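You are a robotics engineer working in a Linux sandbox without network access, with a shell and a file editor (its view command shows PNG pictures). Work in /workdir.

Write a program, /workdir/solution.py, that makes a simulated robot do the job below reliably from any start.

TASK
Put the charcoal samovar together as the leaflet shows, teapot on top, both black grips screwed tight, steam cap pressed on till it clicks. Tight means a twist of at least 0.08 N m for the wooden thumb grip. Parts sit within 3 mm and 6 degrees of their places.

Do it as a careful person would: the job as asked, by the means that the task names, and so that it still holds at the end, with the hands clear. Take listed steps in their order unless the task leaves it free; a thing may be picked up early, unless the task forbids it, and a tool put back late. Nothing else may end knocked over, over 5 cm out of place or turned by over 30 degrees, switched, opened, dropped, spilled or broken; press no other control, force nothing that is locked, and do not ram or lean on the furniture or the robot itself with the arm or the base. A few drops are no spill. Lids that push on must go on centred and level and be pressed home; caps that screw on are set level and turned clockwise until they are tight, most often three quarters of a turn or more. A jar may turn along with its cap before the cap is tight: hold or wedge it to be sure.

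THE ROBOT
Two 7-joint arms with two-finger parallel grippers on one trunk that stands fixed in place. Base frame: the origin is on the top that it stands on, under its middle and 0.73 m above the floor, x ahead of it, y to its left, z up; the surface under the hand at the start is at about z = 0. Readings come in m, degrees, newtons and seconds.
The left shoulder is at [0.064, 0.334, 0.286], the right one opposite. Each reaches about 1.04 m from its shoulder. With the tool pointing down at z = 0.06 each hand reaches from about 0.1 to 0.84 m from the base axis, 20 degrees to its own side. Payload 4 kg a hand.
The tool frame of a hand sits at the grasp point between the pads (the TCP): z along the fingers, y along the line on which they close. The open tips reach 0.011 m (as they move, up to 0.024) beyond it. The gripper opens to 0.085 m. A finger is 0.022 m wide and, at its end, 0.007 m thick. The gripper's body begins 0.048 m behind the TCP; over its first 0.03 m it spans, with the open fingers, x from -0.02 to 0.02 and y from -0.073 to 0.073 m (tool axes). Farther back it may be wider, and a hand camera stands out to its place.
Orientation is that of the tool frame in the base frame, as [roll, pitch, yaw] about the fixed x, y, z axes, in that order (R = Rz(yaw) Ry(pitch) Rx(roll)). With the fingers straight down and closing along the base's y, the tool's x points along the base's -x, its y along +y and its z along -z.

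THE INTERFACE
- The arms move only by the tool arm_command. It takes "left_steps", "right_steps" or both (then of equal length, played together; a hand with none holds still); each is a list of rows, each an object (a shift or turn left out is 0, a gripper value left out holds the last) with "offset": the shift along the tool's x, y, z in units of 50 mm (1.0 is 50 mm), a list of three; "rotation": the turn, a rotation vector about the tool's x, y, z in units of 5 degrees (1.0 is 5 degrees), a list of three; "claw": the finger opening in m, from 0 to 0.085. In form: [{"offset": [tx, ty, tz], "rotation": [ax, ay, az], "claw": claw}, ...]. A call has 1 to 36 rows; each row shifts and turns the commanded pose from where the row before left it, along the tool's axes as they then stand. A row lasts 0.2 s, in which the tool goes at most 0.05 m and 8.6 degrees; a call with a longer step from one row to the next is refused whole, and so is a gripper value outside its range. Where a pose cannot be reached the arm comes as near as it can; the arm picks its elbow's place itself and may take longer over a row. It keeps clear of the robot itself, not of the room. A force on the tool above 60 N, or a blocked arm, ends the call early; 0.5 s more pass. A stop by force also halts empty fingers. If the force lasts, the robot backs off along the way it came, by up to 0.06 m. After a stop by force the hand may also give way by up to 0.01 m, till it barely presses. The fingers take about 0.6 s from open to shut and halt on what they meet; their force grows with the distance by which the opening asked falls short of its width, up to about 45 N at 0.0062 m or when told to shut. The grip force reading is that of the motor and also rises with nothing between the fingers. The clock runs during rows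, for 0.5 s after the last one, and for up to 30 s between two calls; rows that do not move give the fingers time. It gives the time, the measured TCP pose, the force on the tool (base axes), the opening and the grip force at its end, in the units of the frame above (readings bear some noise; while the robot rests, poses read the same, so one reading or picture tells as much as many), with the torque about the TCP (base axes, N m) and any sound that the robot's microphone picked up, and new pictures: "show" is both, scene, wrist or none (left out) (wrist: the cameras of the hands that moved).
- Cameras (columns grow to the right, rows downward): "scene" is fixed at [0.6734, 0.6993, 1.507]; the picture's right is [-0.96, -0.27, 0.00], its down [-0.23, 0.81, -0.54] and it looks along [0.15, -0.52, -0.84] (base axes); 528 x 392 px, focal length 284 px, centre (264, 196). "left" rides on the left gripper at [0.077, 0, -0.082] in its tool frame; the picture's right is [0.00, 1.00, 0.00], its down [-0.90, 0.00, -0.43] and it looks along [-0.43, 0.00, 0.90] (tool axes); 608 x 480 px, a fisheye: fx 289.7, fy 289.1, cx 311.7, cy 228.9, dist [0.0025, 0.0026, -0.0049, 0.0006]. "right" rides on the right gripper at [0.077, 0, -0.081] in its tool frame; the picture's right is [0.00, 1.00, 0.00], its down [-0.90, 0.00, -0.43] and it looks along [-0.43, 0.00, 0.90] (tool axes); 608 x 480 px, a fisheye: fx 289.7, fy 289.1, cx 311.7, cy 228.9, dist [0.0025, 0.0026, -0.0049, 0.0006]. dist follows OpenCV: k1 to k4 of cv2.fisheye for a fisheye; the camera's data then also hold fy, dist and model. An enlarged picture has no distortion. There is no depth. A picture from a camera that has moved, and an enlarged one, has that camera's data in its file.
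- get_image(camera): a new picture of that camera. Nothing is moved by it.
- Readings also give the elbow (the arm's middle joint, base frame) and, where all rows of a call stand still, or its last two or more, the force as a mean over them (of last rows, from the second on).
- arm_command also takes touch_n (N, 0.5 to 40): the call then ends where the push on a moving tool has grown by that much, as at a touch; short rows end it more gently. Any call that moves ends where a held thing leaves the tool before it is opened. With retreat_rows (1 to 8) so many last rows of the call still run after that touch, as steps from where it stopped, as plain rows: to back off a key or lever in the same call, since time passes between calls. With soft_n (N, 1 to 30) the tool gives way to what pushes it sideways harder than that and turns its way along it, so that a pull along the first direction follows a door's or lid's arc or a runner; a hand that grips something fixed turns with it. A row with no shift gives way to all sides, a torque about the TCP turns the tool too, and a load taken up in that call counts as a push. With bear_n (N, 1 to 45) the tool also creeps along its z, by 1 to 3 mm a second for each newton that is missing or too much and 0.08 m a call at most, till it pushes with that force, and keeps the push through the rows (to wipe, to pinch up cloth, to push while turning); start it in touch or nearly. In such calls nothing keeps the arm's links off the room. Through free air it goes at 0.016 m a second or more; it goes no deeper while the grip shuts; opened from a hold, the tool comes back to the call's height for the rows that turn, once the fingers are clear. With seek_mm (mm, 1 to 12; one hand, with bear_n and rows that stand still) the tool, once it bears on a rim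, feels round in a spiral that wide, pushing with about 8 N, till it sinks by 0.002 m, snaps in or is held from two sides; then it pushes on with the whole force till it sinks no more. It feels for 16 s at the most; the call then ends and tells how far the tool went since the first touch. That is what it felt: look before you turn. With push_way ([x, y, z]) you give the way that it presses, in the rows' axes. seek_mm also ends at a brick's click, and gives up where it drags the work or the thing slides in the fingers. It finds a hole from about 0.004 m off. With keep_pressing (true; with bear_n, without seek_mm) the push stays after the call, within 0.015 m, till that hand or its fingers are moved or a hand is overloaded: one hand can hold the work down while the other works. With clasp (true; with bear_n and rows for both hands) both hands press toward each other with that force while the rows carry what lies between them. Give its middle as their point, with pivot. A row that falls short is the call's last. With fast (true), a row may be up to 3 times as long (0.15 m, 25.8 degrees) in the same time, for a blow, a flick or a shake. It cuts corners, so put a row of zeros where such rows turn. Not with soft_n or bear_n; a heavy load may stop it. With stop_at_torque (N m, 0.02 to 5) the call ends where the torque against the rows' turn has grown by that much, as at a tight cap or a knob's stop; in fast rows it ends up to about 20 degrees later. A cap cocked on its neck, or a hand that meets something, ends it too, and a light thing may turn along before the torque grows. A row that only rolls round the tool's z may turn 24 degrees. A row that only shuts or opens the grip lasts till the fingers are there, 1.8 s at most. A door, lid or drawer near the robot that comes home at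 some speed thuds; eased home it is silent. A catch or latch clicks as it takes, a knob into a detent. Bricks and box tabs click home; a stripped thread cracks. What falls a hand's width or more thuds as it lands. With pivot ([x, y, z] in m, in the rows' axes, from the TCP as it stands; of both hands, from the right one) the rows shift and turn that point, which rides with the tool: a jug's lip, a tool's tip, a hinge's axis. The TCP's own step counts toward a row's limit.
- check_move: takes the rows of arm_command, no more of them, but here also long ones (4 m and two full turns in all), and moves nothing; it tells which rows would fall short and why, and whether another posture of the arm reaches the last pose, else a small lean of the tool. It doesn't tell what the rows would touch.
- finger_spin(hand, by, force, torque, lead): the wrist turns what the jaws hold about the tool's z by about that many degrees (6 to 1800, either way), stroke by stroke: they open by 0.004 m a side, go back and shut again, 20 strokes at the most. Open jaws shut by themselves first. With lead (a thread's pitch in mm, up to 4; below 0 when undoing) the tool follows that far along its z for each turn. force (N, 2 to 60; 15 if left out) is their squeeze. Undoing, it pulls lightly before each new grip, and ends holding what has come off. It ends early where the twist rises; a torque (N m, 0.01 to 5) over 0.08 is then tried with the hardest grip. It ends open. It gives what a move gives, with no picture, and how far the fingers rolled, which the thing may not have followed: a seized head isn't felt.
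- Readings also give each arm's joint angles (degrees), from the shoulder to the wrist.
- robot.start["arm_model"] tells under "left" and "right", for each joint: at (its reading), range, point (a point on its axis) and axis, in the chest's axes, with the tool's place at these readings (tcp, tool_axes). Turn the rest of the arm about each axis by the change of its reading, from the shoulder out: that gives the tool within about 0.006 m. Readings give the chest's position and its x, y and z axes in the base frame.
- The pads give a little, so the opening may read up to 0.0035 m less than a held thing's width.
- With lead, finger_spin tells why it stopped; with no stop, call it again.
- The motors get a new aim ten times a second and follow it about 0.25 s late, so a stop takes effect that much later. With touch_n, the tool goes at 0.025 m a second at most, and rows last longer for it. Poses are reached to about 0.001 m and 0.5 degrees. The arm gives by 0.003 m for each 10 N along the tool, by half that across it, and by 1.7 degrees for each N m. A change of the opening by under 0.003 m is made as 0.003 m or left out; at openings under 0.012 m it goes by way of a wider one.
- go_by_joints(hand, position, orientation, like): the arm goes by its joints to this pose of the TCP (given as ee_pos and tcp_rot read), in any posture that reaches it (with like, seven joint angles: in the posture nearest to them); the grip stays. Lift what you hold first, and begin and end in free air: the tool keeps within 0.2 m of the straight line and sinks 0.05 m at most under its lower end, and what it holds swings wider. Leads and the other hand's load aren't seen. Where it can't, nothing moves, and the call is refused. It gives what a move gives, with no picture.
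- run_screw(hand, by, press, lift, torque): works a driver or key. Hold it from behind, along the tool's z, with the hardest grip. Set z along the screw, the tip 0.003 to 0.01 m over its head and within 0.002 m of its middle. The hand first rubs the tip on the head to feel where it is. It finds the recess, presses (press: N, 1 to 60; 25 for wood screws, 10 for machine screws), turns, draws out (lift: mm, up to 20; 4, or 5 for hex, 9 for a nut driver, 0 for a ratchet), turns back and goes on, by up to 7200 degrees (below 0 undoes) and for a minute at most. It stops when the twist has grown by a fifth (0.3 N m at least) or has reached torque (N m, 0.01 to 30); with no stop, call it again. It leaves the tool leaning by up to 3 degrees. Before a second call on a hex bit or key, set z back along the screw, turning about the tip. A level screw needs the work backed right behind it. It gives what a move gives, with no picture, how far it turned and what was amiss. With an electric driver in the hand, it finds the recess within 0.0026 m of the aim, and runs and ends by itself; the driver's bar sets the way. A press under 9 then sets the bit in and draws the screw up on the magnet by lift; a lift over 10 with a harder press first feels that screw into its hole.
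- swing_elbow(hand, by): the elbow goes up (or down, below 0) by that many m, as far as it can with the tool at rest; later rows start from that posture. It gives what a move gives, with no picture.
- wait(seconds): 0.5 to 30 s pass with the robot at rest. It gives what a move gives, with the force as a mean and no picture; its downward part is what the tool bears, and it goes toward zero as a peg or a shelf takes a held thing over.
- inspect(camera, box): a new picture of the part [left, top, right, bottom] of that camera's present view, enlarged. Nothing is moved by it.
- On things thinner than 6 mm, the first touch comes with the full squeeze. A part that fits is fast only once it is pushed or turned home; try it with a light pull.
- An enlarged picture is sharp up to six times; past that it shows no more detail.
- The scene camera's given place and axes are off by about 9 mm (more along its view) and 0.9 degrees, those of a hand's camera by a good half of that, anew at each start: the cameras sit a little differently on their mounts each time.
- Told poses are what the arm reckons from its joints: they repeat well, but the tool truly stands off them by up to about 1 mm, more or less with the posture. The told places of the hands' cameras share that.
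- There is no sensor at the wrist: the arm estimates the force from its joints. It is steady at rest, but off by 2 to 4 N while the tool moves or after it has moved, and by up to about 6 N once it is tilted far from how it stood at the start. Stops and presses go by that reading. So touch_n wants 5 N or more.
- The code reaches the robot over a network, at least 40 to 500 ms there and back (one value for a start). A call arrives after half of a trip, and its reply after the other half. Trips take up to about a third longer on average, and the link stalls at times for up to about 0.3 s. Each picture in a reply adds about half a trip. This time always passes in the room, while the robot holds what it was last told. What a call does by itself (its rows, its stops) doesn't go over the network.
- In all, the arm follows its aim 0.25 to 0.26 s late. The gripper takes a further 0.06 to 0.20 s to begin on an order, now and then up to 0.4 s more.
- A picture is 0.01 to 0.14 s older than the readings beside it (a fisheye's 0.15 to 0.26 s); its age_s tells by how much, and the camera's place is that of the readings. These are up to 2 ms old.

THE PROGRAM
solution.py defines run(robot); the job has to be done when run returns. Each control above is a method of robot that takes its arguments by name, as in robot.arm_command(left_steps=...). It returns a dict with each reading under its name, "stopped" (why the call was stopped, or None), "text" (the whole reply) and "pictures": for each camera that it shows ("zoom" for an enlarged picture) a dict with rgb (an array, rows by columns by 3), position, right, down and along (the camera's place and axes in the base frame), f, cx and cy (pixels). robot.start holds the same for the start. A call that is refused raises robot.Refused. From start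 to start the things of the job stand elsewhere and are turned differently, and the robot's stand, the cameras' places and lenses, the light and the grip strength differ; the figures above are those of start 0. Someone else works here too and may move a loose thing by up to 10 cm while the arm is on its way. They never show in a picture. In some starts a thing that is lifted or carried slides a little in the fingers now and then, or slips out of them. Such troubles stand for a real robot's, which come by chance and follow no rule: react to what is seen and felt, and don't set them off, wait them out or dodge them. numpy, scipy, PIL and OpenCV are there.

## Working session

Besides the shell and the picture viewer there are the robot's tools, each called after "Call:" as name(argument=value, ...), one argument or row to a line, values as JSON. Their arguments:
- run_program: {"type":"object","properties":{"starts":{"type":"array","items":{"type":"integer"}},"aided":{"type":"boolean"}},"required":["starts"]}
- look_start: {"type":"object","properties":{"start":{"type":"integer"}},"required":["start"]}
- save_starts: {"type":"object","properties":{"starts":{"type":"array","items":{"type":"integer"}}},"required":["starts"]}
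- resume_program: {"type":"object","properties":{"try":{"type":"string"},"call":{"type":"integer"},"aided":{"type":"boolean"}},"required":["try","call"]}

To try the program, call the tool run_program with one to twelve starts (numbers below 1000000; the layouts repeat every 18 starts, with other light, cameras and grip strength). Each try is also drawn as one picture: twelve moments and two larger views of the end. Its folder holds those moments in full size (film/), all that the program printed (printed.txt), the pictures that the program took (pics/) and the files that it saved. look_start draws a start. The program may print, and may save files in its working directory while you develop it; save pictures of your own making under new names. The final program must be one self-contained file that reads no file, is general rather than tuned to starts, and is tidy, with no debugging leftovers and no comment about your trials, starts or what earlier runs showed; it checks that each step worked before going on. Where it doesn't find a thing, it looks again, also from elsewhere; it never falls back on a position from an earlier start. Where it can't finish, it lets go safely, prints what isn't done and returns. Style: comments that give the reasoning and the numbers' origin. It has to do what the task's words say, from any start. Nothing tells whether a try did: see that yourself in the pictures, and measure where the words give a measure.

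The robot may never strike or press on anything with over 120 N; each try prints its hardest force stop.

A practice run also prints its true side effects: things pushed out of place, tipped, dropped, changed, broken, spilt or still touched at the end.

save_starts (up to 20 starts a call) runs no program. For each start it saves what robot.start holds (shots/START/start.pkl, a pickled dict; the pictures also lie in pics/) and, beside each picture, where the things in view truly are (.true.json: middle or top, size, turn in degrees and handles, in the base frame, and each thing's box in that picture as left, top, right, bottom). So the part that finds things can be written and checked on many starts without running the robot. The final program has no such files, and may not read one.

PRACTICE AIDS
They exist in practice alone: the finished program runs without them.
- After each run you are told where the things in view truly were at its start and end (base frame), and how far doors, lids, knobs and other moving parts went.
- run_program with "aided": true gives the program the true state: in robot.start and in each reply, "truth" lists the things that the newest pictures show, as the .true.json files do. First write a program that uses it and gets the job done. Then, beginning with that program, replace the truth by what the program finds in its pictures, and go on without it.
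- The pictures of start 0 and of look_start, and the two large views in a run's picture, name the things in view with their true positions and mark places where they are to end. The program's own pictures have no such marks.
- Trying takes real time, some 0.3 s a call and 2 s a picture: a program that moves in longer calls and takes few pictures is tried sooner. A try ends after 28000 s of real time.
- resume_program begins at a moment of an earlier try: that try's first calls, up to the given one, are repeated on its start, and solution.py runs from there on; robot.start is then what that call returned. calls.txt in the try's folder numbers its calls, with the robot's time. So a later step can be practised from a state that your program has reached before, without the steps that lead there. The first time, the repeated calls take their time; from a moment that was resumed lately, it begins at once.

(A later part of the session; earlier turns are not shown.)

```bash
cd /workdir && cat viz/tab.txt | head -230; cat dev/t2.py
```

```text
== start 0 [0.3667, 0.0809, 0.4281] [0.3642, -0.2809, 0.3792] [0.0, 0.0001, 0.2859]
  brewing teapot     [0.218, -0.003, 0.045] [0.148, 0.086, 0.066] 83.0 0 [0.012, 0.078] rel [0.238 0.098]
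  charcoal samovar   [0.456, -0.102, 0.112] [0.211, 0.208, 0.2] 135.0 0 [0.012, 0.212] rel [0. 0.]
  chimney damper     [0.732, -0.212, 0.025] [0.037, 0.037, 0.025] -117.0 0 [0.012, 0.037] rel [-0.273 -0.117]
  leaf infuser       [0.187, 0.269, 0.031] [0.051, 0.051, 0.037] -49.0 0 [0.012, 0.049] rel [ 0.453 -0.072]
  ring cover         [0.615, -0.321, 0.025] [0.148, 0.148, 0.026] -44.0 0 [0.012, 0.038] rel [-0.267  0.042]
  samovar board      [0.48, -0.078, 0.018] [0.92, 0.33, 0.036] 135.0 0 [0.0, 0.036] rel [ 0.    -0.034]
  samovar leaflet    [0.35, -0.463, 0.133] [0.42, 0.193, 0.265] 147.0 0 [0.0, 0.265] rel [-0.18  0.33]
  steam cap          [0.67, -0.2, 0.021] [0.016, 0.016, 0.017] -177.0 0 [0.012, 0.029] rel [-0.221 -0.082]
  tap key            [0.663, -0.082, 0.042] [0.034, 0.018, 0.059] -48.0 0 [0.012, 0.071] rel [-0.132 -0.161]
  teapot cover       [0.367, 0.19, 0.027] [0.051, 0.051, 0.029] -37.0 0 [0.012, 0.041] rel [ 0.269 -0.144]
  teapot crown       [0.595, 0.001, 0.035] [0.058, 0.058, 0.046] -75.0 0 [0.012, 0.058] rel [-0.025 -0.171]
  wooden thumb grip  [0.617, -0.129, 0.025] [0.023, 0.023, 0.026] -60.0 0 [0.012, 0.038] rel [-0.133 -0.095]
  wooden thumb grip  [0.7, -0.109, 0.025] [0.023, 0.023, 0.026] -17.0 0 [0.012, 0.038] rel [-0.177 -0.168]
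== start 1 [0.3566, 0.1195, 0.4032] [0.4107, -0.2073, 0.3382] [-0.0, 0.0002, 0.2857]
  brewing teapot     [0.29, 0.17, 0.045] [0.148, 0.086, 0.066] 30.0 0 [0.012, 0.078] rel [-0.08  -0.203]
  charcoal samovar   [0.404, -0.016, 0.112] [0.211, 0.208, 0.2] -127.0 0 [0.012, 0.212] rel [0. 0.]
  chimney damper     [0.627, -0.055, 0.025] [0.037, 0.037, 0.025] -20.0 0 [0.012, 0.037] rel [-0.103  0.202]
  leaf infuser       [0.226, 0.398, 0.025] [0.051, 0.051, 0.037] -34.0 26 [-0.005, 0.055] rel [-0.224 -0.391]
  ring cover         [0.573, -0.245, 0.025] [0.148, 0.148, 0.026] -143.0 0 [0.012, 0.038] rel [0.081 0.273]
  samovar board      [0.494, -0.002, 0.018] [0.92, 0.33, 0.036] 132.0 0 [0.0, 0.036] rel [-0.065  0.063]
  samovar leaflet    [0.439, -0.441, 0.133] [0.42, 0.193, 0.265] 133.0 0 [0.0, 0.265] rel [0.318 0.284]
  steam cap          [0.683, -0.287, 0.021] [0.016, 0.016, 0.017] 18.0 0 [0.012, 0.029] rel [0.049 0.386]
  tap key            [0.714, -0.054, 0.042] [0.034, 0.018, 0.059] -102.0 0 [0.012, 0.071] rel [-0.156  0.27 ]
  teapot cover       [0.207, 0.28, 0.027] [0.051, 0.051, 0.029] 86.0 0 [0.012, 0.041] rel [-0.118 -0.335]
  teapot crown       [0.6, 0.12, 0.035] [0.058, 0.058, 0.046] 171.0 0 [0.012, 0.058] rel [-0.227  0.075]
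  wooden thumb grip  [0.764, -0.367, 0.025] [0.023, 0.023, 0.026] -82.0 0 [0.012, 0.038] rel [0.064 0.499]
  wooden thumb grip  [0.798, -0.317, 0.025] [0.023, 0.023, 0.026] -160.0 0 [0.012, 0.038] rel [0.003 0.496]
== start 2 [0.3681, 0.0775, 0.4302] [0.3727, -0.2698, 0.335] [-0.0, 0.0001, 0.2859]
  brewing teapot     [0.211, 0.063, 0.045] [0.148, 0.086, 0.066] -131.0 0 [0.012, 0.078] rel [ 0.134 -0.248]
  charcoal samovar   [0.481, -0.018, 0.112] [0.211, 0.208, 0.2] -135.0 0 [0.012, 0.212] rel [0. 0.]
  chimney damper     [0.777, -0.362, 0.025] [0.037, 0.037, 0.025] 165.0 0 [0.012, 0.037] rel [0.034 0.453]
  leaf infuser       [0.302, -0.073, 0.031] [0.051, 0.051, 0.037] 59.0 0 [0.012, 0.049] rel [ 0.165 -0.088]
  ring cover         [0.583, -0.26, 0.025] [0.148, 0.148, 0.026] -161.0 0 [0.012, 0.038] rel [0.099 0.243]
  samovar board      [0.456, -0.039, 0.018] [0.92, 0.33, 0.036] 135.0 0 [0.0, 0.036] rel [ 0.033 -0.003]
  samovar leaflet    [0.378, -0.471, 0.133] [0.42, 0.193, 0.265] 145.0 0 [0.0, 0.265] rel [0.393 0.247]
  steam cap          [0.621, -0.471, 0.009] [0.016, 0.016, 0.017] -144.0 180 [0.0, 0.017] rel [0.221 0.419]
  tap key            [0.711, -0.121, 0.042] [0.034, 0.018, 0.059] 109.0 0 [0.012, 0.071] rel [-0.09   0.235]
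  teapot cover       [0.417, 0.252, 0.021] [0.051, 0.051, 0.029] -149.0 32 [-0.007, 0.049] rel [-0.146 -0.236]
  teapot crown       [0.143, 0.205, 0.035] [0.058, 0.058, 0.046] -70.0 0 [0.012, 0.058] rel [ 0.081 -0.397]
  wooden thumb grip  [0.747, -0.202, 0.025] [0.023, 0.023, 0.026] 49.0 0 [0.012, 0.038] rel [-0.058  0.318]
== start 3 [0.4231, 0.1799, 0.3628] [0.3899, -0.2435, 0.384] [0.0001, 0.0, 0.2859]
  brewing teapot     [0.231, 0.061, 0.045] [0.148, 0.086, 0.066] -156.0 0 [0.012, 0.078] rel [0.219 0.055]
  charcoal samovar   [0.429, -0.048, 0.112] [0.211, 0.208, 0.2] 137.0 0 [0.012, 0.212] rel [0. 0.]
  chimney damper     [0.742, -0.085, 0.025] [0.037, 0.037, 0.025] 149.0 0 [0.012, 0.037] rel [-0.254 -0.186]
  leaf infuser       [0.353, 0.237, 0.031] [0.051, 0.051, 0.037] -33.0 0 [0.012, 0.049] rel [ 0.25  -0.157]
  ring cover         [0.587, -0.196, 0.025] [0.148, 0.148, 0.026] -115.0 0 [0.012, 0.038] rel [-0.216  0.   ]
  samovar board      [0.453, -0.024, 0.018] [0.92, 0.33, 0.036] 137.0 0 [0.0, 0.036] rel [-0.001 -0.034]
  samovar leaflet    [0.485, -0.484, 0.133] [0.42, 0.193, 0.265] 131.0 0 [0.0, 0.265] rel [-0.338  0.281]
  steam cap          [0.455, -0.292, 0.01] [0.016, 0.016, 0.017] 59.0 151 [-0.002, 0.022] rel [-0.185  0.161]
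  tap key            [0.608, -0.376, 0.02] [0.034, 0.018, 0.059] -47.0 101 [0.006, 0.034] rel [-0.355  0.118]
  teapot cover       [0.519, 0.13, 0.027] [0.051, 0.051, 0.029] -144.0 0 [0.012, 0.041] rel [ 0.056 -0.192]
  teapot crown       [0.283, 0.351, 0.035] [0.058, 0.058, 0.046] 149.0 0 [0.012, 0.058] rel [ 0.379 -0.192]
  wooden thumb grip  [0.759, -0.239, 0.025] [0.023, 0.023, 0.026] 63.0 0 [0.012, 0.038] rel [-0.372 -0.085]
  wooden thumb grip  [0.844, -0.209, 0.025] [0.023, 0.023, 0.026] -109.0 0 [0.012, 0.038] rel [-0.413 -0.165]
== start 4 [0.3634, 0.0961, 0.377] [0.3035, -0.2225, 0.4137] [0.0, 0.0001, 0.2856]
  brewing teapot     [0.188, 0.034, 0.045] [0.148, 0.086, 0.066] 157.0 0 [0.012, 0.078] rel [ 0.132 -0.252]
  charcoal samovar   [0.453, -0.069, 0.112] [0.211, 0.208, 0.2] -139.0 0 [0.012, 0.212] rel [0. 0.]
  chimney damper     [0.518, -0.355, 0.019] [0.037, 0.037, 0.025] 28.0 38 [-0.005, 0.042] rel [0.139 0.258]
  leaf infuser       [0.426, 0.228, 0.025] [0.051, 0.051, 0.037] 77.0 25 [-0.007, 0.056] rel [-0.174 -0.242]
  ring cover         [0.592, -0.248, 0.025] [0.148, 0.148, 0.026] 56.0 0 [0.012, 0.038] rel [0.013 0.226]
  samovar board      [0.439, -0.036, 0.018] [0.92, 0.33, 0.036] 136.0 0 [0.0, 0.036] rel [-0.011 -0.034]
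  samovar leaflet    [0.437, -0.487, 0.133] [0.42, 0.193, 0.265] 139.0 0 [0.0, 0.265] rel [0.286 0.305]
  steam cap          [0.594, -0.404, 0.021] [0.016, 0.016, 0.017] -132.0 0 [0.012, 0.029] rel [0.113 0.345]
  tap key            [0.511, 0.072, 0.042] [0.034, 0.018, 0.059] 117.0 0 [0.012, 0.071] rel [-0.136 -0.068]
  teapot cover       [0.138, 0.268, 0.027] [0.051, 0.051, 0.029] -131.0 0 [0.012, 0.041] rel [ 0.017 -0.461]
  teapot crown       [0.353, 0.093, 0.035] [0.058, 0.058, 0.046] 92.0 0 [0.012, 0.058] rel [-0.031 -0.188]
  wooden thumb grip  [0.672, -0.342, 0.025] [0.023, 0.023, 0.026] 88.0 0 [0.012, 0.038] rel [0.014 0.35 ]
  wooden thumb grip  [0.674, -0.05, 0.025] [0.023, 0.023, 0.026] -107.0 0 [0.012, 0.038] rel [-0.179  0.131]
== start 5 [0.4378, 0.1391, 0.3338] [0.4548, -0.2973, 0.3428] [0.0, 0.0001, 0.2857]
  brewing teapot     [0.28, 0.141, 0.045] [0.148, 0.086, 0.066] 74.0 0 [0.012, 0.078] rel [0.272 0.085]
  charcoal samovar   [0.525, -0.004, 0.112] [0.211, 0.208, 0.2] 132.0 0 [0.012, 0.212] rel [0. 0.]
  chimney damper     [0.625, -0.345, 0.025] [0.037, 0.037, 0.025] 121.0 0 [0.012, 0.037] rel [-0.32   0.154]
  leaf infuser       [0.391, 0.25, 0.031] [0.051, 0.051, 0.037] -135.0 0 [0.012, 0.049] rel [ 0.278 -0.07 ]
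  ring cover         [0.757, -0.18, 0.025] [0.148, 0.148, 0.026] 7.0 0 [0.012, 0.038] rel [-0.286 -0.055]
  samovar board      [0.464, -0.033, 0.018] [0.92, 0.33, 0.036] 134.0 0 [0.0, 0.036] rel [0.019 0.065]
  samovar leaflet    [0.415, -0.548, 0.133] [0.42, 0.193, 0.265] 148.0 0 [0.0, 0.265] rel [-0.331  0.446]
  steam cap          [0.771, -0.361, 0.021] [0.016, 0.016, 0.017] 58.0 0 [0.012, 0.029] rel [-0.43   0.056]
  tap key            [0.573, -0.276, 0.042] [0.034, 0.018, 0.059] 136.0 0 [0.012, 0.071] rel [-0.234  0.146]
  teapot cover       [0.165, 0.294, 0.027] [0.051, 0.051, 0.029] -165.0 0 [0.012, 0.041] rel [0.462 0.068]
  teapot crown       [0.415, 0.104, 0.035] [0.058, 0.058, 0.046] -53.0 0 [0.012, 0.058] rel [0.154 0.009]
  wooden thumb grip  [0.433, -0.332, 0.011] [0.023, 0.023, 0.026] 93.0 72 [-0.006, 0.028] rel [-0.182  0.288]
  wooden thumb grip  [0.699, -0.426, 0.025] [0.023, 0.023, 0.026] 165.0 0 [0.012, 0.038] rel [-0.43   0.153]
== start 6 [0.4419, 0.1271, 0.3224] [0.386, -0.25, 0.3748] [0.0, -0.0, 0.2859]
  brewing teapot     [0.211, 0.036, 0.045] [0.148, 0.086, 0.066] 82.0 0 [0.012, 0.078] rel [-0.159  0.264]
  charcoal samovar   [0.511, -0.033, 0.112] [0.211, 0.208, 0.2] 46.0 0 [0.012, 0.212] rel [0. 0.]
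  chimney damper     [0.424, -0.233, 0.025] [0.037, 0.037, 0.025] -164.0 0 [0.012, 0.037] rel [-0.204 -0.076]
  leaf infuser       [0.319, 0.312, 0.031] [0.051, 0.051, 0.037] -168.0 0 [0.012, 0.049] rel [0.115 0.378]
  ring cover         [0.595, -0.305, 0.025] [0.148, 0.148, 0.026] -40.0 0 [0.012, 0.038] rel [-0.137 -0.249]
  samovar board      [0.465, -0.046, 0.018] [0.92, 0.33, 0.036] 135.0 0 [0.0, 0.036] rel [-0.041  0.024]
  samovar leaflet    [0.453, -0.523, 0.133] [0.42, 0.193, 0.265] 145.0 0 [0.0, 0.265] rel [-0.393 -0.299]
  steam cap          [0.858, -0.211, 0.021] [0.016, 0.016, 0.017] 48.0 0 [0.012, 0.029] rel [ 0.113 -0.373]
  tap key            [0.693, -0.187, 0.042] [0.034, 0.018, 0.059] 118.0 0 [0.012, 0.071] rel [ 0.016 -0.238]
  teapot cover       [0.305, 0.181, 0.027] [0.051, 0.051, 0.029] 151.0 0 [0.012, 0.041] rel [0.011 0.297]
  teapot crown       [0.335, -0.101, 0.035] [0.058, 0.058, 0.046] -125.0 0 [0.012, 0.058] rel [-0.171  0.079]
  wooden thumb grip  [0.727, -0.404, 0.025] [0.023, 0.023, 0.026] -146.0 0 [0.012, 0.038] rel [-0.117 -0.413]
  wooden thumb grip  [0.779, -0.305, 0.025] [0.023, 0.023, 0.026] 132.0 0 [0.012, 0.038] rel [-0.009 -0.382]
== start 7 [0.3649, 0.0931, 0.4134] [0.4041, -0.2193, 0.3609] [-0.0, 0.0, 0.2859]
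  brewing teapot     [0.315, -0.023, 0.045] [0.148, 0.086, 0.066] 155.0 0 [0.012, 0.078] rel [ 0.053 -0.209]
  charcoal samovar   [0.488, -0.152, 0.112] [0.211, 0.208, 0.2] -141.0 0 [0.012, 0.212] rel [0. 0.]
  chimney damper     [0.673, -0.468, 0.025] [0.037, 0.037, 0.025] 66.0 0 [0.012, 0.037] rel [0.055 0.362]
  leaf infuser       [0.44, 0.216, 0.031] [0.051, 0.051, 0.037] -135.0 0 [0.012, 0.049] rel [-0.194 -0.316]
  ring cover         [0.636, -0.306, 0.025] [0.148, 0.148, 0.026] 133.0 0 [0.012, 0.038] rel [-0.018  0.213]
  samovar board      [0.515, -0.097, 0.018] [0.92, 0.33, 0.036] 133.0 0 [0.0, 0.036] rel [-0.056 -0.026]
  samovar leaflet    [0.447, -0.474, 0.133] [0.42, 0.193, 0.265] 130.0 0 [0.0, 0.265] rel [0.235 0.224]
  steam cap          [0.723, -0.101, 0.021] [0.016, 0.016, 0.017] -95.0 0 [0.012, 0.029] rel [-0.215  0.108]
  tap key            [0.658, -0.022, 0.042] [0.034, 0.018, 0.059] -120.0 0 [0.012, 0.071] rel [-0.214  0.006]
  teapot cover       [0.548, 0.053, 0.027] [0.051, 0.051, 0.029] 76.0 0 [0.012, 0.041] rel [-0.176 -0.122]
  teapot crown       [0.235, 0.14, 0.035] [0.058, 0.058, 0.046] -166.0 0 [0.012, 0.058] rel [ 0.013 -0.386]
  wooden thumb grip  [0.803, -0.21, 0.025] [0.023, 0.023, 0.026] 106.0 0 [0.012, 0.038] rel [-0.208  0.243]
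  wooden thumb grip  [0.866, -0.277, 0.025] [0.023, 0.023, 0.026] 174.0 0 [0.012, 0.038] rel [-0.215  0.335]
== start 8 [0.4427, 0.1256, 0.3407] [0.2826, -0.597, 0.4058] [-0.0, -0.0, 0.2858]
  brewing teapot     [0.23, 0.012, 0.045] [0.148, 0.086, 0.066] 139.0 0 [0.012, 0.078] rel [0.195 0.088]
  charcoal samovar   [0.429, -0.067, 0.112] [0.211, 0.208, 0.2] 134.0 0 [0.012, 0.212] rel [0. 0.]
  chimney damper     [0.796, -0.335, 0.025] [0.037, 0.037, 0.025] 166.0 0 [0.012, 0.037] rel [-0.448 -0.078]
  leaf infuser       [0.306, 0.09, 0.031] [0.051, 0.051, 0.037] 36.0 0 [0.012, 0.049] rel [ 0.198 -0.021]
  ring cover         [0.598, -0.215, 0.025] [0.148, 0.148, 0.026] -147.0 0 [0.012, 0.038] rel [-0.224 -0.019]
  samovar board      [0.454, -0.044, 0.018] [0.92, 0.33, 0.036] 134.0 0 [0.0, 0.036] rel [-0.001 -0.034]
  samovar leaflet    [0.365, -0.49, 0.133] [0.42, 0.193, 0.265] 128.0 0 [0.0, 0.265] rel [-0.26  0.34]
  steam cap          [0.63, -0.056, 0.021] [0.016, 0.016, 0.017] -123.0 0 [0.012, 0.029] rel [-0.132 -0.152]
  tap key            [0.392, -0.283, 0.008] [0.034, 0.018, 0.059] 129.0 101 [-0.006, 0.022] rel [-0.13   0.177]
  teapot cover       [0.153, 0.168, 0.027] [0.051, 0.051, 0.029] 59.0 0 [0.012, 0.041] rel [0.361 0.035]
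  teapot crown       [0.434, 0.157, 0.035] [0.058, 0.058, 0.046] 45.0 0 [0.012, 0.058] rel [ 0.158 -0.159]
  wooden thumb grip  [0.694, -0.289, 0.025] [0.023, 0.023, 0.026] -100.0 0 [0.012, 0.038] rel [-0.344 -0.036]
  wooden thumb grip  [0.737, -0.381, 0.025] [0.023, 0.023, 0.026] 127.0 0 [0.012, 0.038] rel [-0.44  -0.003]
== start 9 [0.3687, 0.0745, 0.3643] [0.3262, -0.1895, 0.3895] [0.0, -0.0001, 0.2858]
  brewing teapot     [0.194, 0.135, 0.045] [0.148, 0.086, 0.066] -166.0 0 [0.012, 0.078] rel [-0.336 -0.064]
  charcoal samovar   [0.447, -0.095, 0.112] [0.211, 0.208, 0.2] -53.0 0 [0.012, 0.212] rel [0. 0.]
  chimney damper     [0.725, -0.132, 0.025] [0.037, 0.037, 0.025] -107.0 0 [0.012, 0.037] rel [0.197 0.2  ]
  leaf infuser       [0.298, -0.01, 0.031] [0.051, 0.051, 0.037] 63.0 0 [0.012, 0.049] rel [-0.158 -0.068]
  ring cover         [0.579, -0.285, 0.025] [0.148, 0.148, 0.026] 118.0 0 [0.012, 0.038] rel [ 0.231 -0.009]
  samovar board      [0.469, -0.053, 0.018] [0.92, 0.33, 0.036] 136.0 0 [0.0, 0.036] rel [-0.02   0.043]
  samovar leaflet    [0.429, -0.472, 0.133] [0.42, 0.193, 0.265] 135.0 0 [0.0, 0.265] rel [ 0.29  -0.241]
  steam cap          [0.632, -0.021, 0.021] [0.016, 0.016, 0.017] -56.0 0 [0.012, 0.029] rel [0.052 0.192]
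  tap key            [0.772, -0.311, 0.042] [0.034, 0.018, 0.059] 44.0 0 [0.012, 0.071] rel [0.368 0.13 ]
  teapot cover       [0.228, 0.304, 0.027] [0.051, 0.051, 0.029] 139.0 0 [0.012, 0.041] rel [-0.45   0.065]
  teapot crown       [0.482, 0.186, 0.03] [0.058, 0.058, 0.046] -140.0 22 [-0.003, 0.063] rel [-0.203  0.197]
  wooden thumb grip  [0.71, -0.379, 0.025] [0.023, 0.023, 0.026] -103.0 0 [0.012, 0.038] rel [0.385 0.039]
  wooden thumb grip  [0.849, -0.246, 0.025] [0.023, 0.023, 0.026] 0.0 0 [0.012, 0.038] rel [0.363 0.23 ]
== start 10 [0.3706, 0.0677, 0.3983] [0.3934, -0.2383, 0.3864] [-0.0001, -0.0001, 0.2859]
  brewing teapot     [0.254, 0.076, 0.045] [0.148, 0.086, 0.066] -152.0 0 [0.012, 0.078] rel [-0.004  0.224]
  charcoal samovar   [0.457, -0.019, 0.112] [0.211, 0.208, 0.2] 64.0 0 [0.012, 0.212] rel [0. 0.]
  chimney damper     [0.684, -0.425, 0.025] [0.037, 0.037, 0.025] 31.0 0 [0.012, 0.037] rel [-0.265 -0.382]
  leaf infuser       [0.347, 0.177, 0.031] [0.051, 0.051, 0.037] 87.0 0 [0.012, 0.049] rel [0.128 0.185]
  ring cover         [0.63, -0.217, 0.025] [0.148, 0.148, 0.026] 33.0 0 [0.012, 0.038] rel [-0.102 -0.242]
  samovar board      [0.457, -0.031, 0.018] [0.92, 0.33, 0.036] 136.0 0 [0.0, 0.036] rel [-0.011 -0.005]
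  samovar leaflet    [0.454, -0.541, 0.133] [0.42, 0.193, 0.265] 147.0 0 [0.0, 0.265] rel [-0.47  -0.226]
  steam cap          [0.78, -0.39, 0.009] [0.016, 0.016, 0.017] -86.0 180 [0.0, 0.017] rel [-0.192 -0.453]
  tap key            [0.533, -0.318, 0.042] [0.034, 0.018, 0.059] 127.0 0 [0.012, 0.071] rel [-0.235 -0.199]
  teapot cover       [0.384, 0.261, 0.027] [0.051, 0.051, 0.029] -147.0 0 [0.012, 0.041] rel [0.22  0.188]
  teapot crown       [0.156, 0.204, 0.035] [0.058, 0.058, 0.046] -14.0 0 [0.012, 0.058] rel [0.068 0.368]
  wooden thumb grip  [0.735, -0.295, 0.025] [0.023, 0.023, 0.026] -111.0 0 [0.012, 0.038] rel [-0.126 -0.371]
  wooden thumb grip  [0.804, -0.311, 0.025] [0.023, 0.023, 0.026] -142.0 0 [0.012, 0.038] rel [-0.11 -0.44]
== start 11 [0.3611, 0.1055, 0.3575] [0.3704, -0.2731, 0.3317] [-0.0, 0.0001, 0.2858]
  brewing teapot     [0.203, 0.161, 0.045] [0.148, 0.086, 0.066] 132.0 0 [0.012, 0.078] rel [0.335 0.071]
  charcoal samovar   [0.476, -0.045, 0.112] [0.211, 0.208, 0.2] 131.0 0 [0.012, 0.212] rel [0. 0.]
  chimney damper     [0.766, -0.361, 0.025] [0.037, 0.037, 0.025] -1.0 0 [0.012, 0.037] rel [-0.429 -0.012]
  leaf infuser       [0.263, 0.006, 0.031] [0.051, 0.051, 0.037] -32.0 0 [0.012, 0.049] rel [0.178 0.127]
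  ring cover         [0.572, -0.247, 0.025] [0.148, 0.148, 0.026] 134.0 0 [0.012, 0.038] rel [-0.215  0.06 ]
  samovar board      [0.449, -0.04, 0.018] [0.92, 0.33, 0.036] 134.0 0 [0.0, 0.036] rel [0.021 0.017]
  samovar leaflet    [0.403, -0.541, 0.133] [0.42, 0.193, 0.265] 127.0 0 [0.0, 0.265] rel [-0.326  0.38 ]
  steam cap          [0.6, -0.423, 0.021] [0.016, 0.016, 0.017] 168.0 0 [0.012, 0.029] rel [-0.367  0.154]
  tap key            [0.701, -0.183, 0.042] [0.034, 0.018, 0.059] 73.0 0 [0.012, 0.071] rel [-0.252 -0.079]
  teapot cover       [0.22, 0.34, 0.027] [0.051, 0.051, 0.029] 53.0 0 [0.012, 0.041] rel [ 0.459 -0.059]
  teapot crown       [0.28, 0.23, 0.035] [0.058, 0.058, 0.046] 126.0 0 [0.012, 0.058] rel [ 0.336 -0.032]
  wooden thumb grip  [0.649, -0.159, 0.025] [0.023, 0.023, 0.026] 165.0 0 [0.012, 0.038] rel [-0.2   -0.056]
  wooden thumb grip  [0.793, -0.184, 0.025] [0.023, 0.023, 0.026] 92.0 0 [0.012, 0.038] rel [-0.313 -0.148]
== start 12 [0.3679, 0.0799, 0.3951] [0.2992, -0.2279, 0.4279] [-0.0, -0.0001, 0.2859]
  brewing teapot     [0.381, 0.154, 0.045] [0.148, 0.086, 0.066] 138.0 0 [0.012, 0.078] rel [-0.11  -0.211]
  charcoal samovar   [0.453, -0.073, 0.112] [0.211, 0.208, 0.2] -135.0 0 [0.012, 0.212] rel [0. 0.]
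  chimney damper     [0.655, -0.486, 0.019] [0.037, 0.037, 0.025] 109.0 44 [-0.008, 0.046] rel [0.149 0.435]
  leaf infuser       [0.169, 0.347, 0.025] [0.051, 0.051, 0.037] -33.0 26 [-0.005, 0.055] rel [-0.096 -0.498]
  ring cover         [0.609, -0.271, 0.025] [0.148, 0.148, 0.026] 130.0 0 [0.012, 0.038] rel [0.03 0.25]
  samovar board      [0.456, -0.039, 0.018] [0.92, 0.33, 0.036] 135.0 0 [0.0, 0.036] rel [-0.026 -0.022]
  steam cap          [0.793, -0.239, 0.021] [0.016, 0.016, 0.017] 148.0 0 [0.012, 0.029] rel [-0.123  0.358]
  tap key            [0.703, -0.086, 0.042] [0.034, 0.018, 0.059] 49.0 0 [0.012, 0.071] rel [-0.168  0.186]
  teapot cover       [0.233, 0.161, 0.027] [0.051, 0.051, 0.029] 115.0 0 [0.012, 0.041] rel [-0.01  -0.321]
  teapot crown       [0.619, 0.007, 0.035] [0.058, 0.058, 0.046] 47.0 0 [0.012, 0.058] rel [-0.174  0.061]
  wooden thumb grip  [0.656, -0.143, 0.025] [0.023, 0.023, 0.026] 44.0 0 [0.012, 0.038] rel [-0.094  0.193]
  wooden thumb grip  [0.755, -0.261, 0.025] [0.023, 0.023, 0.026] -41.0 0 [0.012, 0.038] rel [-0.081  0.346]
== start 13 [0.4372, 0.1417, 0.355] [0.4093, -0.2099, 0.362] [-0.0, -0.0003, 0.2858]
  brewing teapot     [0.287, 0.117, 0.045] [0.148, 0.086, 0.066] 146.0 0 [0.012, 0.078] rel [ 0.23  -0.025]
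  charcoal samovar   [0.432, -0.063, 0.112] [0.211, 0.208, 0.2] 135.0 0 [0.012, 0.212] rel [0. 0.]
  chimney damper     [0.834, -0.225, 0.025] [0.037, 0.037, 0.025] -144.0 0 [0.012, 0.037] rel [-0.399 -0.17 ]
  leaf infuser       [0.506, 0.095, 0.031] [0.051, 0.051, 0.037] 20.0 0 [0.012, 0.049] rel [ 0.059 -0.164]
  ring cover         [0.583, -0.244, 0.025] [0.148, 0.148, 0.026] 135.0 0 [0.012, 0.038] rel [-0.235  0.021]
  samovar board      [0.456, -0.039, 0.018] [0.92, 0.33, 0.036] 135.0 0 [0.0, 0.036] rel [-0.    -0.034]
  samovar leaflet    [0.404, -0.526, 0.133] [0.42, 0.193, 0.265] 134.0 0 [0.0, 0.265] rel [-0.308  0.347]
  steam cap          [0.404, -0.262, 0.009] [0.016, 0.016, 0.017] 114.0 180 [0.0, 0.017] rel [-0.121  0.161]
  tap key            [0.769, -0.333, 0.042] [0.034, 0.018, 0.059] -152.0 0 [0.012, 0.071] rel [-0.429 -0.047]
  teapot cover       [0.462, 0.209, 0.021] [0.051, 0.051, 0.029] -24.0 29 [-0.008, 0.049] rel [ 0.171 -0.214]
  teapot crown       [0.284, 0.332, 0.035] [0.058, 0.058, 0.046] -178.0 0 [0.012, 0.058] rel [ 0.384 -0.175]
  wooden thumb grip  [0.719, -0.22, 0.025] [0.023, 0.023, 0.026] 100.0 0 [0.012, 0.038] rel [-0.314 -0.092]
  wooden thumb grip  [0.771, -0.244, 0.025] [0.023, 0.023, 0.026] -32.0 0 [0.012, 0.038] rel [-0.368 -0.112]
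== start 15 [0.4436, 0.1203, 0.3217] [0.3972, -0.2315, 0.3621] [-0.0, -0.0002, 0.2861]
  brewing teapot     [0.26, 0.18, 0.045] [0.148, 0.086, 0.066] 6.0 0 [0.012, 0.078] rel [ 0.019 -0.255]
  charcoal samovar   [0.408, -0.029, 0.112] [0.211, 0.208, 0.2] -149.0 0 [0.012, 0.212] rel [0. 0.]
  chimney damper     [0.76, -0.325, 0.025] [0.037, 0.037, 0.025] 101.0 0 [0.012, 0.037] rel [-0.149  0.435]
  leaf infuser       [0.161, 0.306, 0.031] [0.051, 0.051, 0.037] 39.0 0 [0.012, 0.049] rel [ 0.039 -0.414]
  ring cover         [0.576, -0.177, 0.025] [0.148, 0.148, 0.026] 41.0 0 [0.012, 0.038] rel [-0.068  0.213]
  samovar board      [0.443, -0.024, 0.018] [0.92, 0.33, 0.036] 135.0 0 [0.0, 0.036] rel [-0.033  0.014]
  samovar leaflet    [0.403, -0.451, 0.133] [0.42, 0.193, 0.265] 141.0 0 [0.0, 0.265] rel [0.222 0.359]
  steam cap          [0.614, -0.323, 0.021] [0.016, 0.016, 0.017] 54.0 0 [0.012, 0.029] rel [-0.025  0.358]
  tap key            [0.742, -0.257, 0.042] [0.034, 0.018, 0.059] -156.0 0 [0.012, 0.071] rel [-0.169  0.367]
  teapot cover       [0.349, 0.322, 0.02] [0.051, 0.051, 0.029] -137.0 28 [-0.005, 0.046] rel [-0.13  -0.331]
  teapot crown       [0.501, 0.146, 0.035] [0.058, 0.058, 0.046] 77.0 0 [0.012, 0.058] rel [-0.17  -0.102]
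  wooden thumb grip  [0.681, -0.059, 0.025] [0.023, 0.023, 0.026] -121.0 0 [0.012, 0.038] rel [-0.219  0.166]
  wooden thumb grip  [0.761, -0.143, 0.025] [0.023, 0.023, 0.026] 34.0 0 [0.012, 0.038] rel [-0.244  0.28 ]
== start 16 [0.347, 0.1446, 0.4224] [0.4107, -0.2066, 0.349] [0.0001, 0.0001, 0.2858]
  brewing teapot     [0.214, 0.127, 0.045] [0.148, 0.086, 0.066] 126.0 0 [0.012, 0.078] rel [-0.31  -0.103]
  charcoal samovar   [0.509, -0.014, 0.112] [0.211, 0.208, 0.2] -44.0 0 [0.012, 0.212] rel [0. 0.]
  chimney damper     [0.551, -0.296, 0.025] [0.037, 0.037, 0.025] -42.0 0 [0.012, 0.037] rel [ 0.226 -0.174]
  leaf infuser       [0.398, 0.109, 0.031] [0.051, 0.051, 0.037] 112.0 0 [0.012, 0.049] rel [-0.165  0.011]
  ring cover         [0.626, -0.222, 0.025] [0.148, 0.148, 0.026] 137.0 0 [0.012, 0.038] rel [ 0.229 -0.068]
  samovar board      [0.491, -0.021, 0.018] [0.92, 0.33, 0.036] 137.0 0 [0.0, 0.036] rel [-0.008 -0.018]
  samovar leaflet    [0.423, -0.474, 0.133] [0.42, 0.193, 0.265] 120.0 0 [0.0, 0.265] rel [ 0.258 -0.391]
  steam cap          [0.77, -0.206, 0.021] [0.016, 0.016, 0.017] -72.0 0 [0.012, 0.029] rel [0.321 0.043]
  tap key            [0.762, -0.314, 0.042] [0.034, 0.018, 0.059] 116.0 0 [0.012, 0.071] rel [ 0.39 -0.04]
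  teapot cover       [0.17, 0.331, 0.021] [0.051, 0.051, 0.029] 113.0 28 [-0.008, 0.049] rel [-0.484  0.013]
  teapot crown       [0.295, 0.36, 0.035] [0.058, 0.058, 0.046] 92.0 0 [0.012, 0.058] rel [-0.414  0.12 ]
  wooden thumb grip  [0.648, -0.083, 0.025] [0.023, 0.023, 0.026] -36.0 0 [0.012, 0.038] rel [0.148 0.047]
  wooden thumb grip  [0.816, -0.255, 0.025] [0.023, 0.023, 0.026] 155.0 0 [0.012, 0.038] rel [0.388 0.04 ]
== start 17 [0.362, 0.1021, 0.4287] [0.396, -0.2335, 0.333] [0.0001, -0.0002, 0.2859]
  brewing teapot     [0.283, 0.09, 0.045] [0.148, 0.086, 0.066] 169.0 0 [0.012, 0.078] rel [0.214 0.01 ]
  charcoal samovar   [0.436, -0.06, 0.112] [0.211, 0.208, 0.2] 133.0 0 [0.012, 0.212] rel [0. 0.]
  chimney damper     [0.696, -0.419, 0.025] [0.037, 0.037, 0.025] -90.0 0 [0.012, 0.037] rel [-0.44   0.055]
  leaf infuser       [0.329, 0.32, 0.031] [0.051, 0.051, 0.037] -119.0 0 [0.012, 0.049] rel [ 0.351 -0.181]
  ring cover         [0.563, -0.229, 0.025] [0.148, 0.148, 0.026] -124.0 0 [0.012, 0.038] rel [-0.21   0.022]
  samovar board      [0.461, -0.036, 0.018] [0.92, 0.33, 0.036] 133.0 0 [0.0, 0.036] rel [ 0.001 -0.035]
  samovar leaflet    [0.397, -0.509, 0.133] [0.42, 0.193, 0.265] 151.0 0 [0.0, 0.265] rel [-0.302  0.335]
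exec(open('dev/dim.py').read()); exec(open('dev/models0.py').read())
x8,_,_=pickle.load(open('viz/cal8b.pkl','rb')); F8={'r':nudge(x8[6:12]),'l':nudge(x8[12:18])}
def V8(n): v=View(loadpic('runs/008_start29/'+n+'.pkl'),F8[n[0]]); hide_hand(v,.085); return v
def V7(n): return View(loadpic('runs/007_start11/'+n+'.pkl'))
def V5(n): return View(loadpic('runs/005_start0/'+n+'.pkl'))
Q=np.array([.42,0,.33]); up=lambda p,y=0: standing(p,y*DEG)
def held(sg,tl,y=0): return shift(Q)@turn(X*sg*tl*DEG)@turn(Z*y*DEG)
B=lambda x,y,n,yaw=0: up([x,y,.012+M[n][2]*MM],yaw)
D={'key':[(V8('r_key_1'),B(.701,-.183,'key',73)),(V5('z_key_0'),B(.663,-.082,'key',-48)),(V7('s0_key'),held(1,0,90)),(V7('s1_key'),held(1,55,90))],
 'cap':[(V5('z_cap_0'),B(.67,-.2,'cap')),(V7('s0_cap'),held(1,0)),(V7('s1_cap'),held(1,55))],
 'grip':[(V5('z_grip_0'),B(.7,-.109,'grip')),(V7('s0_grip'),held(1,0)),(V7('s1_grip'),held(1,55))],
 'damper':[(V5('z_damper_0'),B(.732,-.212,'damper')),(V7('s1_damper'),held(1,55))],
 'lid':[(V8('l_lid_0'),B(.22,.34,'lid')),(V8('l_lid_1'),B(.22,.34,'lid')),(V5('z_lid_0'),B(.367,.19,'lid')),(V7('z_lid_0'),B(.22,.34,'lid'))],
 'inf':[(V8('l_inf_0'),B(.263,.006,'inf')),(V8('l_inf_1'),B(.263,.006,'inf')),(V7('s0_inf'),held(-1,0)),(V7('s1_inf'),held(-1,55))],
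 'crown':[(V8('l_crown_0'),B(.28,.23,'crown')),(V8('l_crown_1'),B(.28,.23,'crown')),(V7('s0_crown'),held(-1,0)),(V7('s1_crown'),held(-1,55))],
 'cover':[(V8('r_cover_%d'%i),B(.572,-.247,'cover',134)) for i in range(3)]+[(V7('s0_cover'),held(1,0,194)),(V7('s1_cover'),held(1,55,194))],
 'pot':[(V8('l_pot_%d'%i),B(.203,.161,'pot',132)) for i in range(4)]}
ims=[]
for n in sys.argv[1:]:
    fn,d,zc,sig=M[n]; sh=fn(**d); P=[]; V=[]
    for v,T in D[n]:
        T=T@shift([0,0,-zc*MM]); c=search(sh,v,[T],.012,.0005 if zc<15 and n!='cover' else .0008,1)[0]
        yaw=.05 if n in('key','cover','pot') else 0
        T,s,l=fit(sh,[v],c,[.004]*3+[.03,.03,yaw],(5,4,4,3,3,2,2,1.5,1.5)); v.i=len(V); P.append(T); V.append(v)
    place=lambda x,v: inverse(v.camera)@P[v.i]@nudge(x[6*v.i:6*v.i+6])
    print(n); x,d=dimfit(fn,d,{k:.7 for k in d}|sig,V,place,([.002]*3+[.02,.02,yaw])*len(V),(4,3,3,2,2,2,1.5,1.5,1,1,1))
    for v in V:
        T=P[v.i]@nudge(x[6*v.i:6*v.i+6]); ims.append(draw(v,fn(**d),T,sp=7))
        if not np.allclose(v.camera,v.told): print('   ',pp(T))
sheet(ims,'viz/a.png',5,.62)
```

View /workdir/start0/pics/000_scene.png

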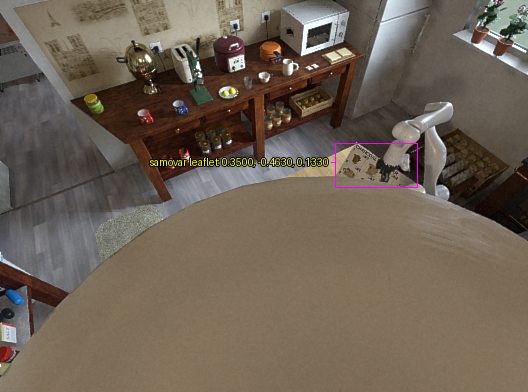

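```bash
cd /workdir && ls runs/008_start29 runs/007_start11 runs/005_start0 runs/006_start11 | grep -v pkl | tr '\n' ' '; cat shots/0/pics/*scene.true.json | head -120
```

```text
runs/005_start0: calls.txt f_body_0.png f_body_1.png f_cap_0.png f_cover_0.png f_cover_1.png f_crown_0.png f_damper_0.png f_grip_0.png f_inf_0.png f_key_0.png f_lid_0.png f_pot_0.png film film.png pics printed.txt solution.py z_body_0.png z_body_1.png z_cap_0.png z_cover_0.png z_cover_1.png z_crown_0.png z_damper_0.png z_grip_0.png z_inf_0.png z_key_0.png z_lid_0.png z_pot_0.png  runs/006_start11: calls.txt film film.png g0_20.png g0_50.png g0_85.png g90_20.png g90_50.png g90_85.png gw0.png gw90.png own_cap.png own_cover.png own_crown.png own_damper.png own_grip.png own_inf.png own_key.png pics printed.txt s0_cap.png s0_cover.png s0_crown.png s0_damper.png s0_grip.png s0_inf.png s0_key.png s1_cap.png s1_cover.png s1_crown.png s1_damper.png s1_grip.png s1_inf.png s1_key.png solution.py  runs/007_start11: calls.txt film film.png own_cap.png own_cover.png own_crown.png own_damper.png own_grip.png own_inf.png own_key.png pics printed.txt s0_cap.png s0_cover.png s0_crown.png s0_damper.png s0_grip.png s0_inf.png s0_key.png s1_cap.png s1_cover.png s1_crown.png s1_damper.png s1_grip.png s1_inf.png s1_key.png solution.py z_body_0.png z_lid_0.png z_pot_0.png z_pot_1.png z_tap_0.png z_tap_1.png  runs/008_start29: calls.txt film film.png l_cal_0.png l_cal_1.png l_cal_2.png l_cal_3.png l_cal_4.png l_cal_5.png l_crown_0.png l_crown_1.png l_inf_0.png l_inf_1.png l_lid_0.png l_lid_1.png l_pot_0.png l_pot_1.png l_pot_2.png l_pot_3.png pics printed.txt r_body_1.png r_cal_0.png r_cal_1.png r_cal_2.png r_cal_3.png r_cal_4.png r_cal_5.png r_cover_0.png r_cover_1.png r_cover_2.png r_damper_0.png r_key_1.png r_tap_0.png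 r_tap_1.png solution.py {"time_s": 0.0, "things": [{"name": "charcoal samovar", "centre": [0.456, -0.102, 0.112], "size": [0.211, 0.208, 0.2], "yaw": 135.0, "tilt": 0, "foot_top_z": [0.012, 0.212]}, {"name": "tap key", "centre": [0.663, -0.082, 0.042], "size": [0.034, 0.018, 0.059], "yaw": -48.0, "tilt": 0, "foot_top_z": [0.012, 0.071]}, {"name": "ring cover", "centre": [0.615, -0.321, 0.025], "size": [0.148, 0.148, 0.026], "yaw": -44.0, "tilt": 0, "foot_top_z": [0.012, 0.038]}, {"name": "chimney damper", "centre": [0.732, -0.212, 0.025], "size": [0.037, 0.037, 0.025], "yaw": -117.0, "tilt": 0, "foot_top_z": [0.012, 0.037]}, {"name": "teapot crown", "centre": [0.595, 0.001, 0.035], "size": [0.058, 0.058, 0.046], "yaw": -75.0, "tilt": 0, "foot_top_z": [0.012, 0.058]}, {"name": "brewing teapot", "centre": [0.218, -0.003, 0.045], "size": [0.148, 0.086, 0.066], "yaw": 83.0, "tilt": 0, "foot_top_z": [0.012, 0.078]}, {"name": "leaf infuser", "centre": [0.187, 0.269, 0.031], "size": [0.051, 0.051, 0.037], "yaw": -49.0, "tilt": 0, "foot_top_z": [0.012, 0.049]}, {"name": "teapot cover", "centre": [0.367, 0.19, 0.027], "size": [0.051, 0.051, 0.029], "yaw": -37.0, "tilt": 0, "foot_top_z": [0.012, 0.041]}, {"name": "wooden thumb grip", "centre": [0.617, -0.129, 0.025], "size": [0.023, 0.023, 0.026], "yaw": -60.0, "tilt": 0, "foot_top_z": [0.012, 0.038]}, {"name": "wooden thumb grip", "centre": [0.7, -0.109, 0.025], "size": [0.023, 0.023, 0.026], "yaw": -17.0, "tilt": 0, "foot_top_z": [0.012, 0.038]}, {"name": "steam cap", "centre": [0.67, -0.2, 0.021], "size": [0.016, 0.016, 0.017], "yaw": -177.0, "tilt": 0, "foot_top_z": [0.012, 0.029]}, {"name": "samovar leaflet", "centre": [0.35, -0.463, 0.133], "size": [0.42, 0.193, 0.265], "yaw": 147.0, "tilt": 0, "foot_top_z": [0.0, 0.265], "box":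 [335, 143, 417, 187]}, {"name": "samovar board", "centre": [0.48, -0.078, 0.018], "size": [0.92, 0.33, 0.036], "yaw": 135.0, "tilt": 0, "foot_top_z": [0.0, 0.036]}]}
```

```bash
cd /workdir && export OMP_NUM_THREADS=1 && cat dev/sheet.py && python dev/sheet.py viz/a.png 4 0.7 runs/008_start29/l_pot_[0-3].png runs/008_start29/r_cover_[0-2].png runs/008_start29/r_body_1.png runs/008_start29/r_tap_[01].png runs/008_start29/r_key_1.png runs/008_start29/r_cal_0.png
```

```text
from PIL import Image, ImageDraw
import sys
def sheet(files,out,cols=3,scale=1.0,labels=None):
    ims=[Image.open(f).convert('RGB') if isinstance(f,str) else Image.fromarray(f) for f in files]
    w=int(max(i.width for i in ims)*scale);h=int(max(i.height for i in ims)*scale)
    rows=(len(ims)+cols-1)//cols
    S=Image.new('RGB',(w*cols,h*rows))
    for k,i in enumerate(ims):
        i=i.resize((int(i.width*scale),int(i.height*scale)),Image.LANCZOS)
        lab=labels[k] if labels else (files[k][-28:] if isinstance(files[k],str) else str(k))
        ImageDraw.Draw(i).text((3,3),lab,fill=(0,255,0))
        S.paste(i,((k%cols)*w,(k//cols)*h))
    S.save(out)
if __name__=='__main__':
    sheet(sys.argv[4:],sys.argv[1],int(sys.argv[2]),float(sys.argv[3]))
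```

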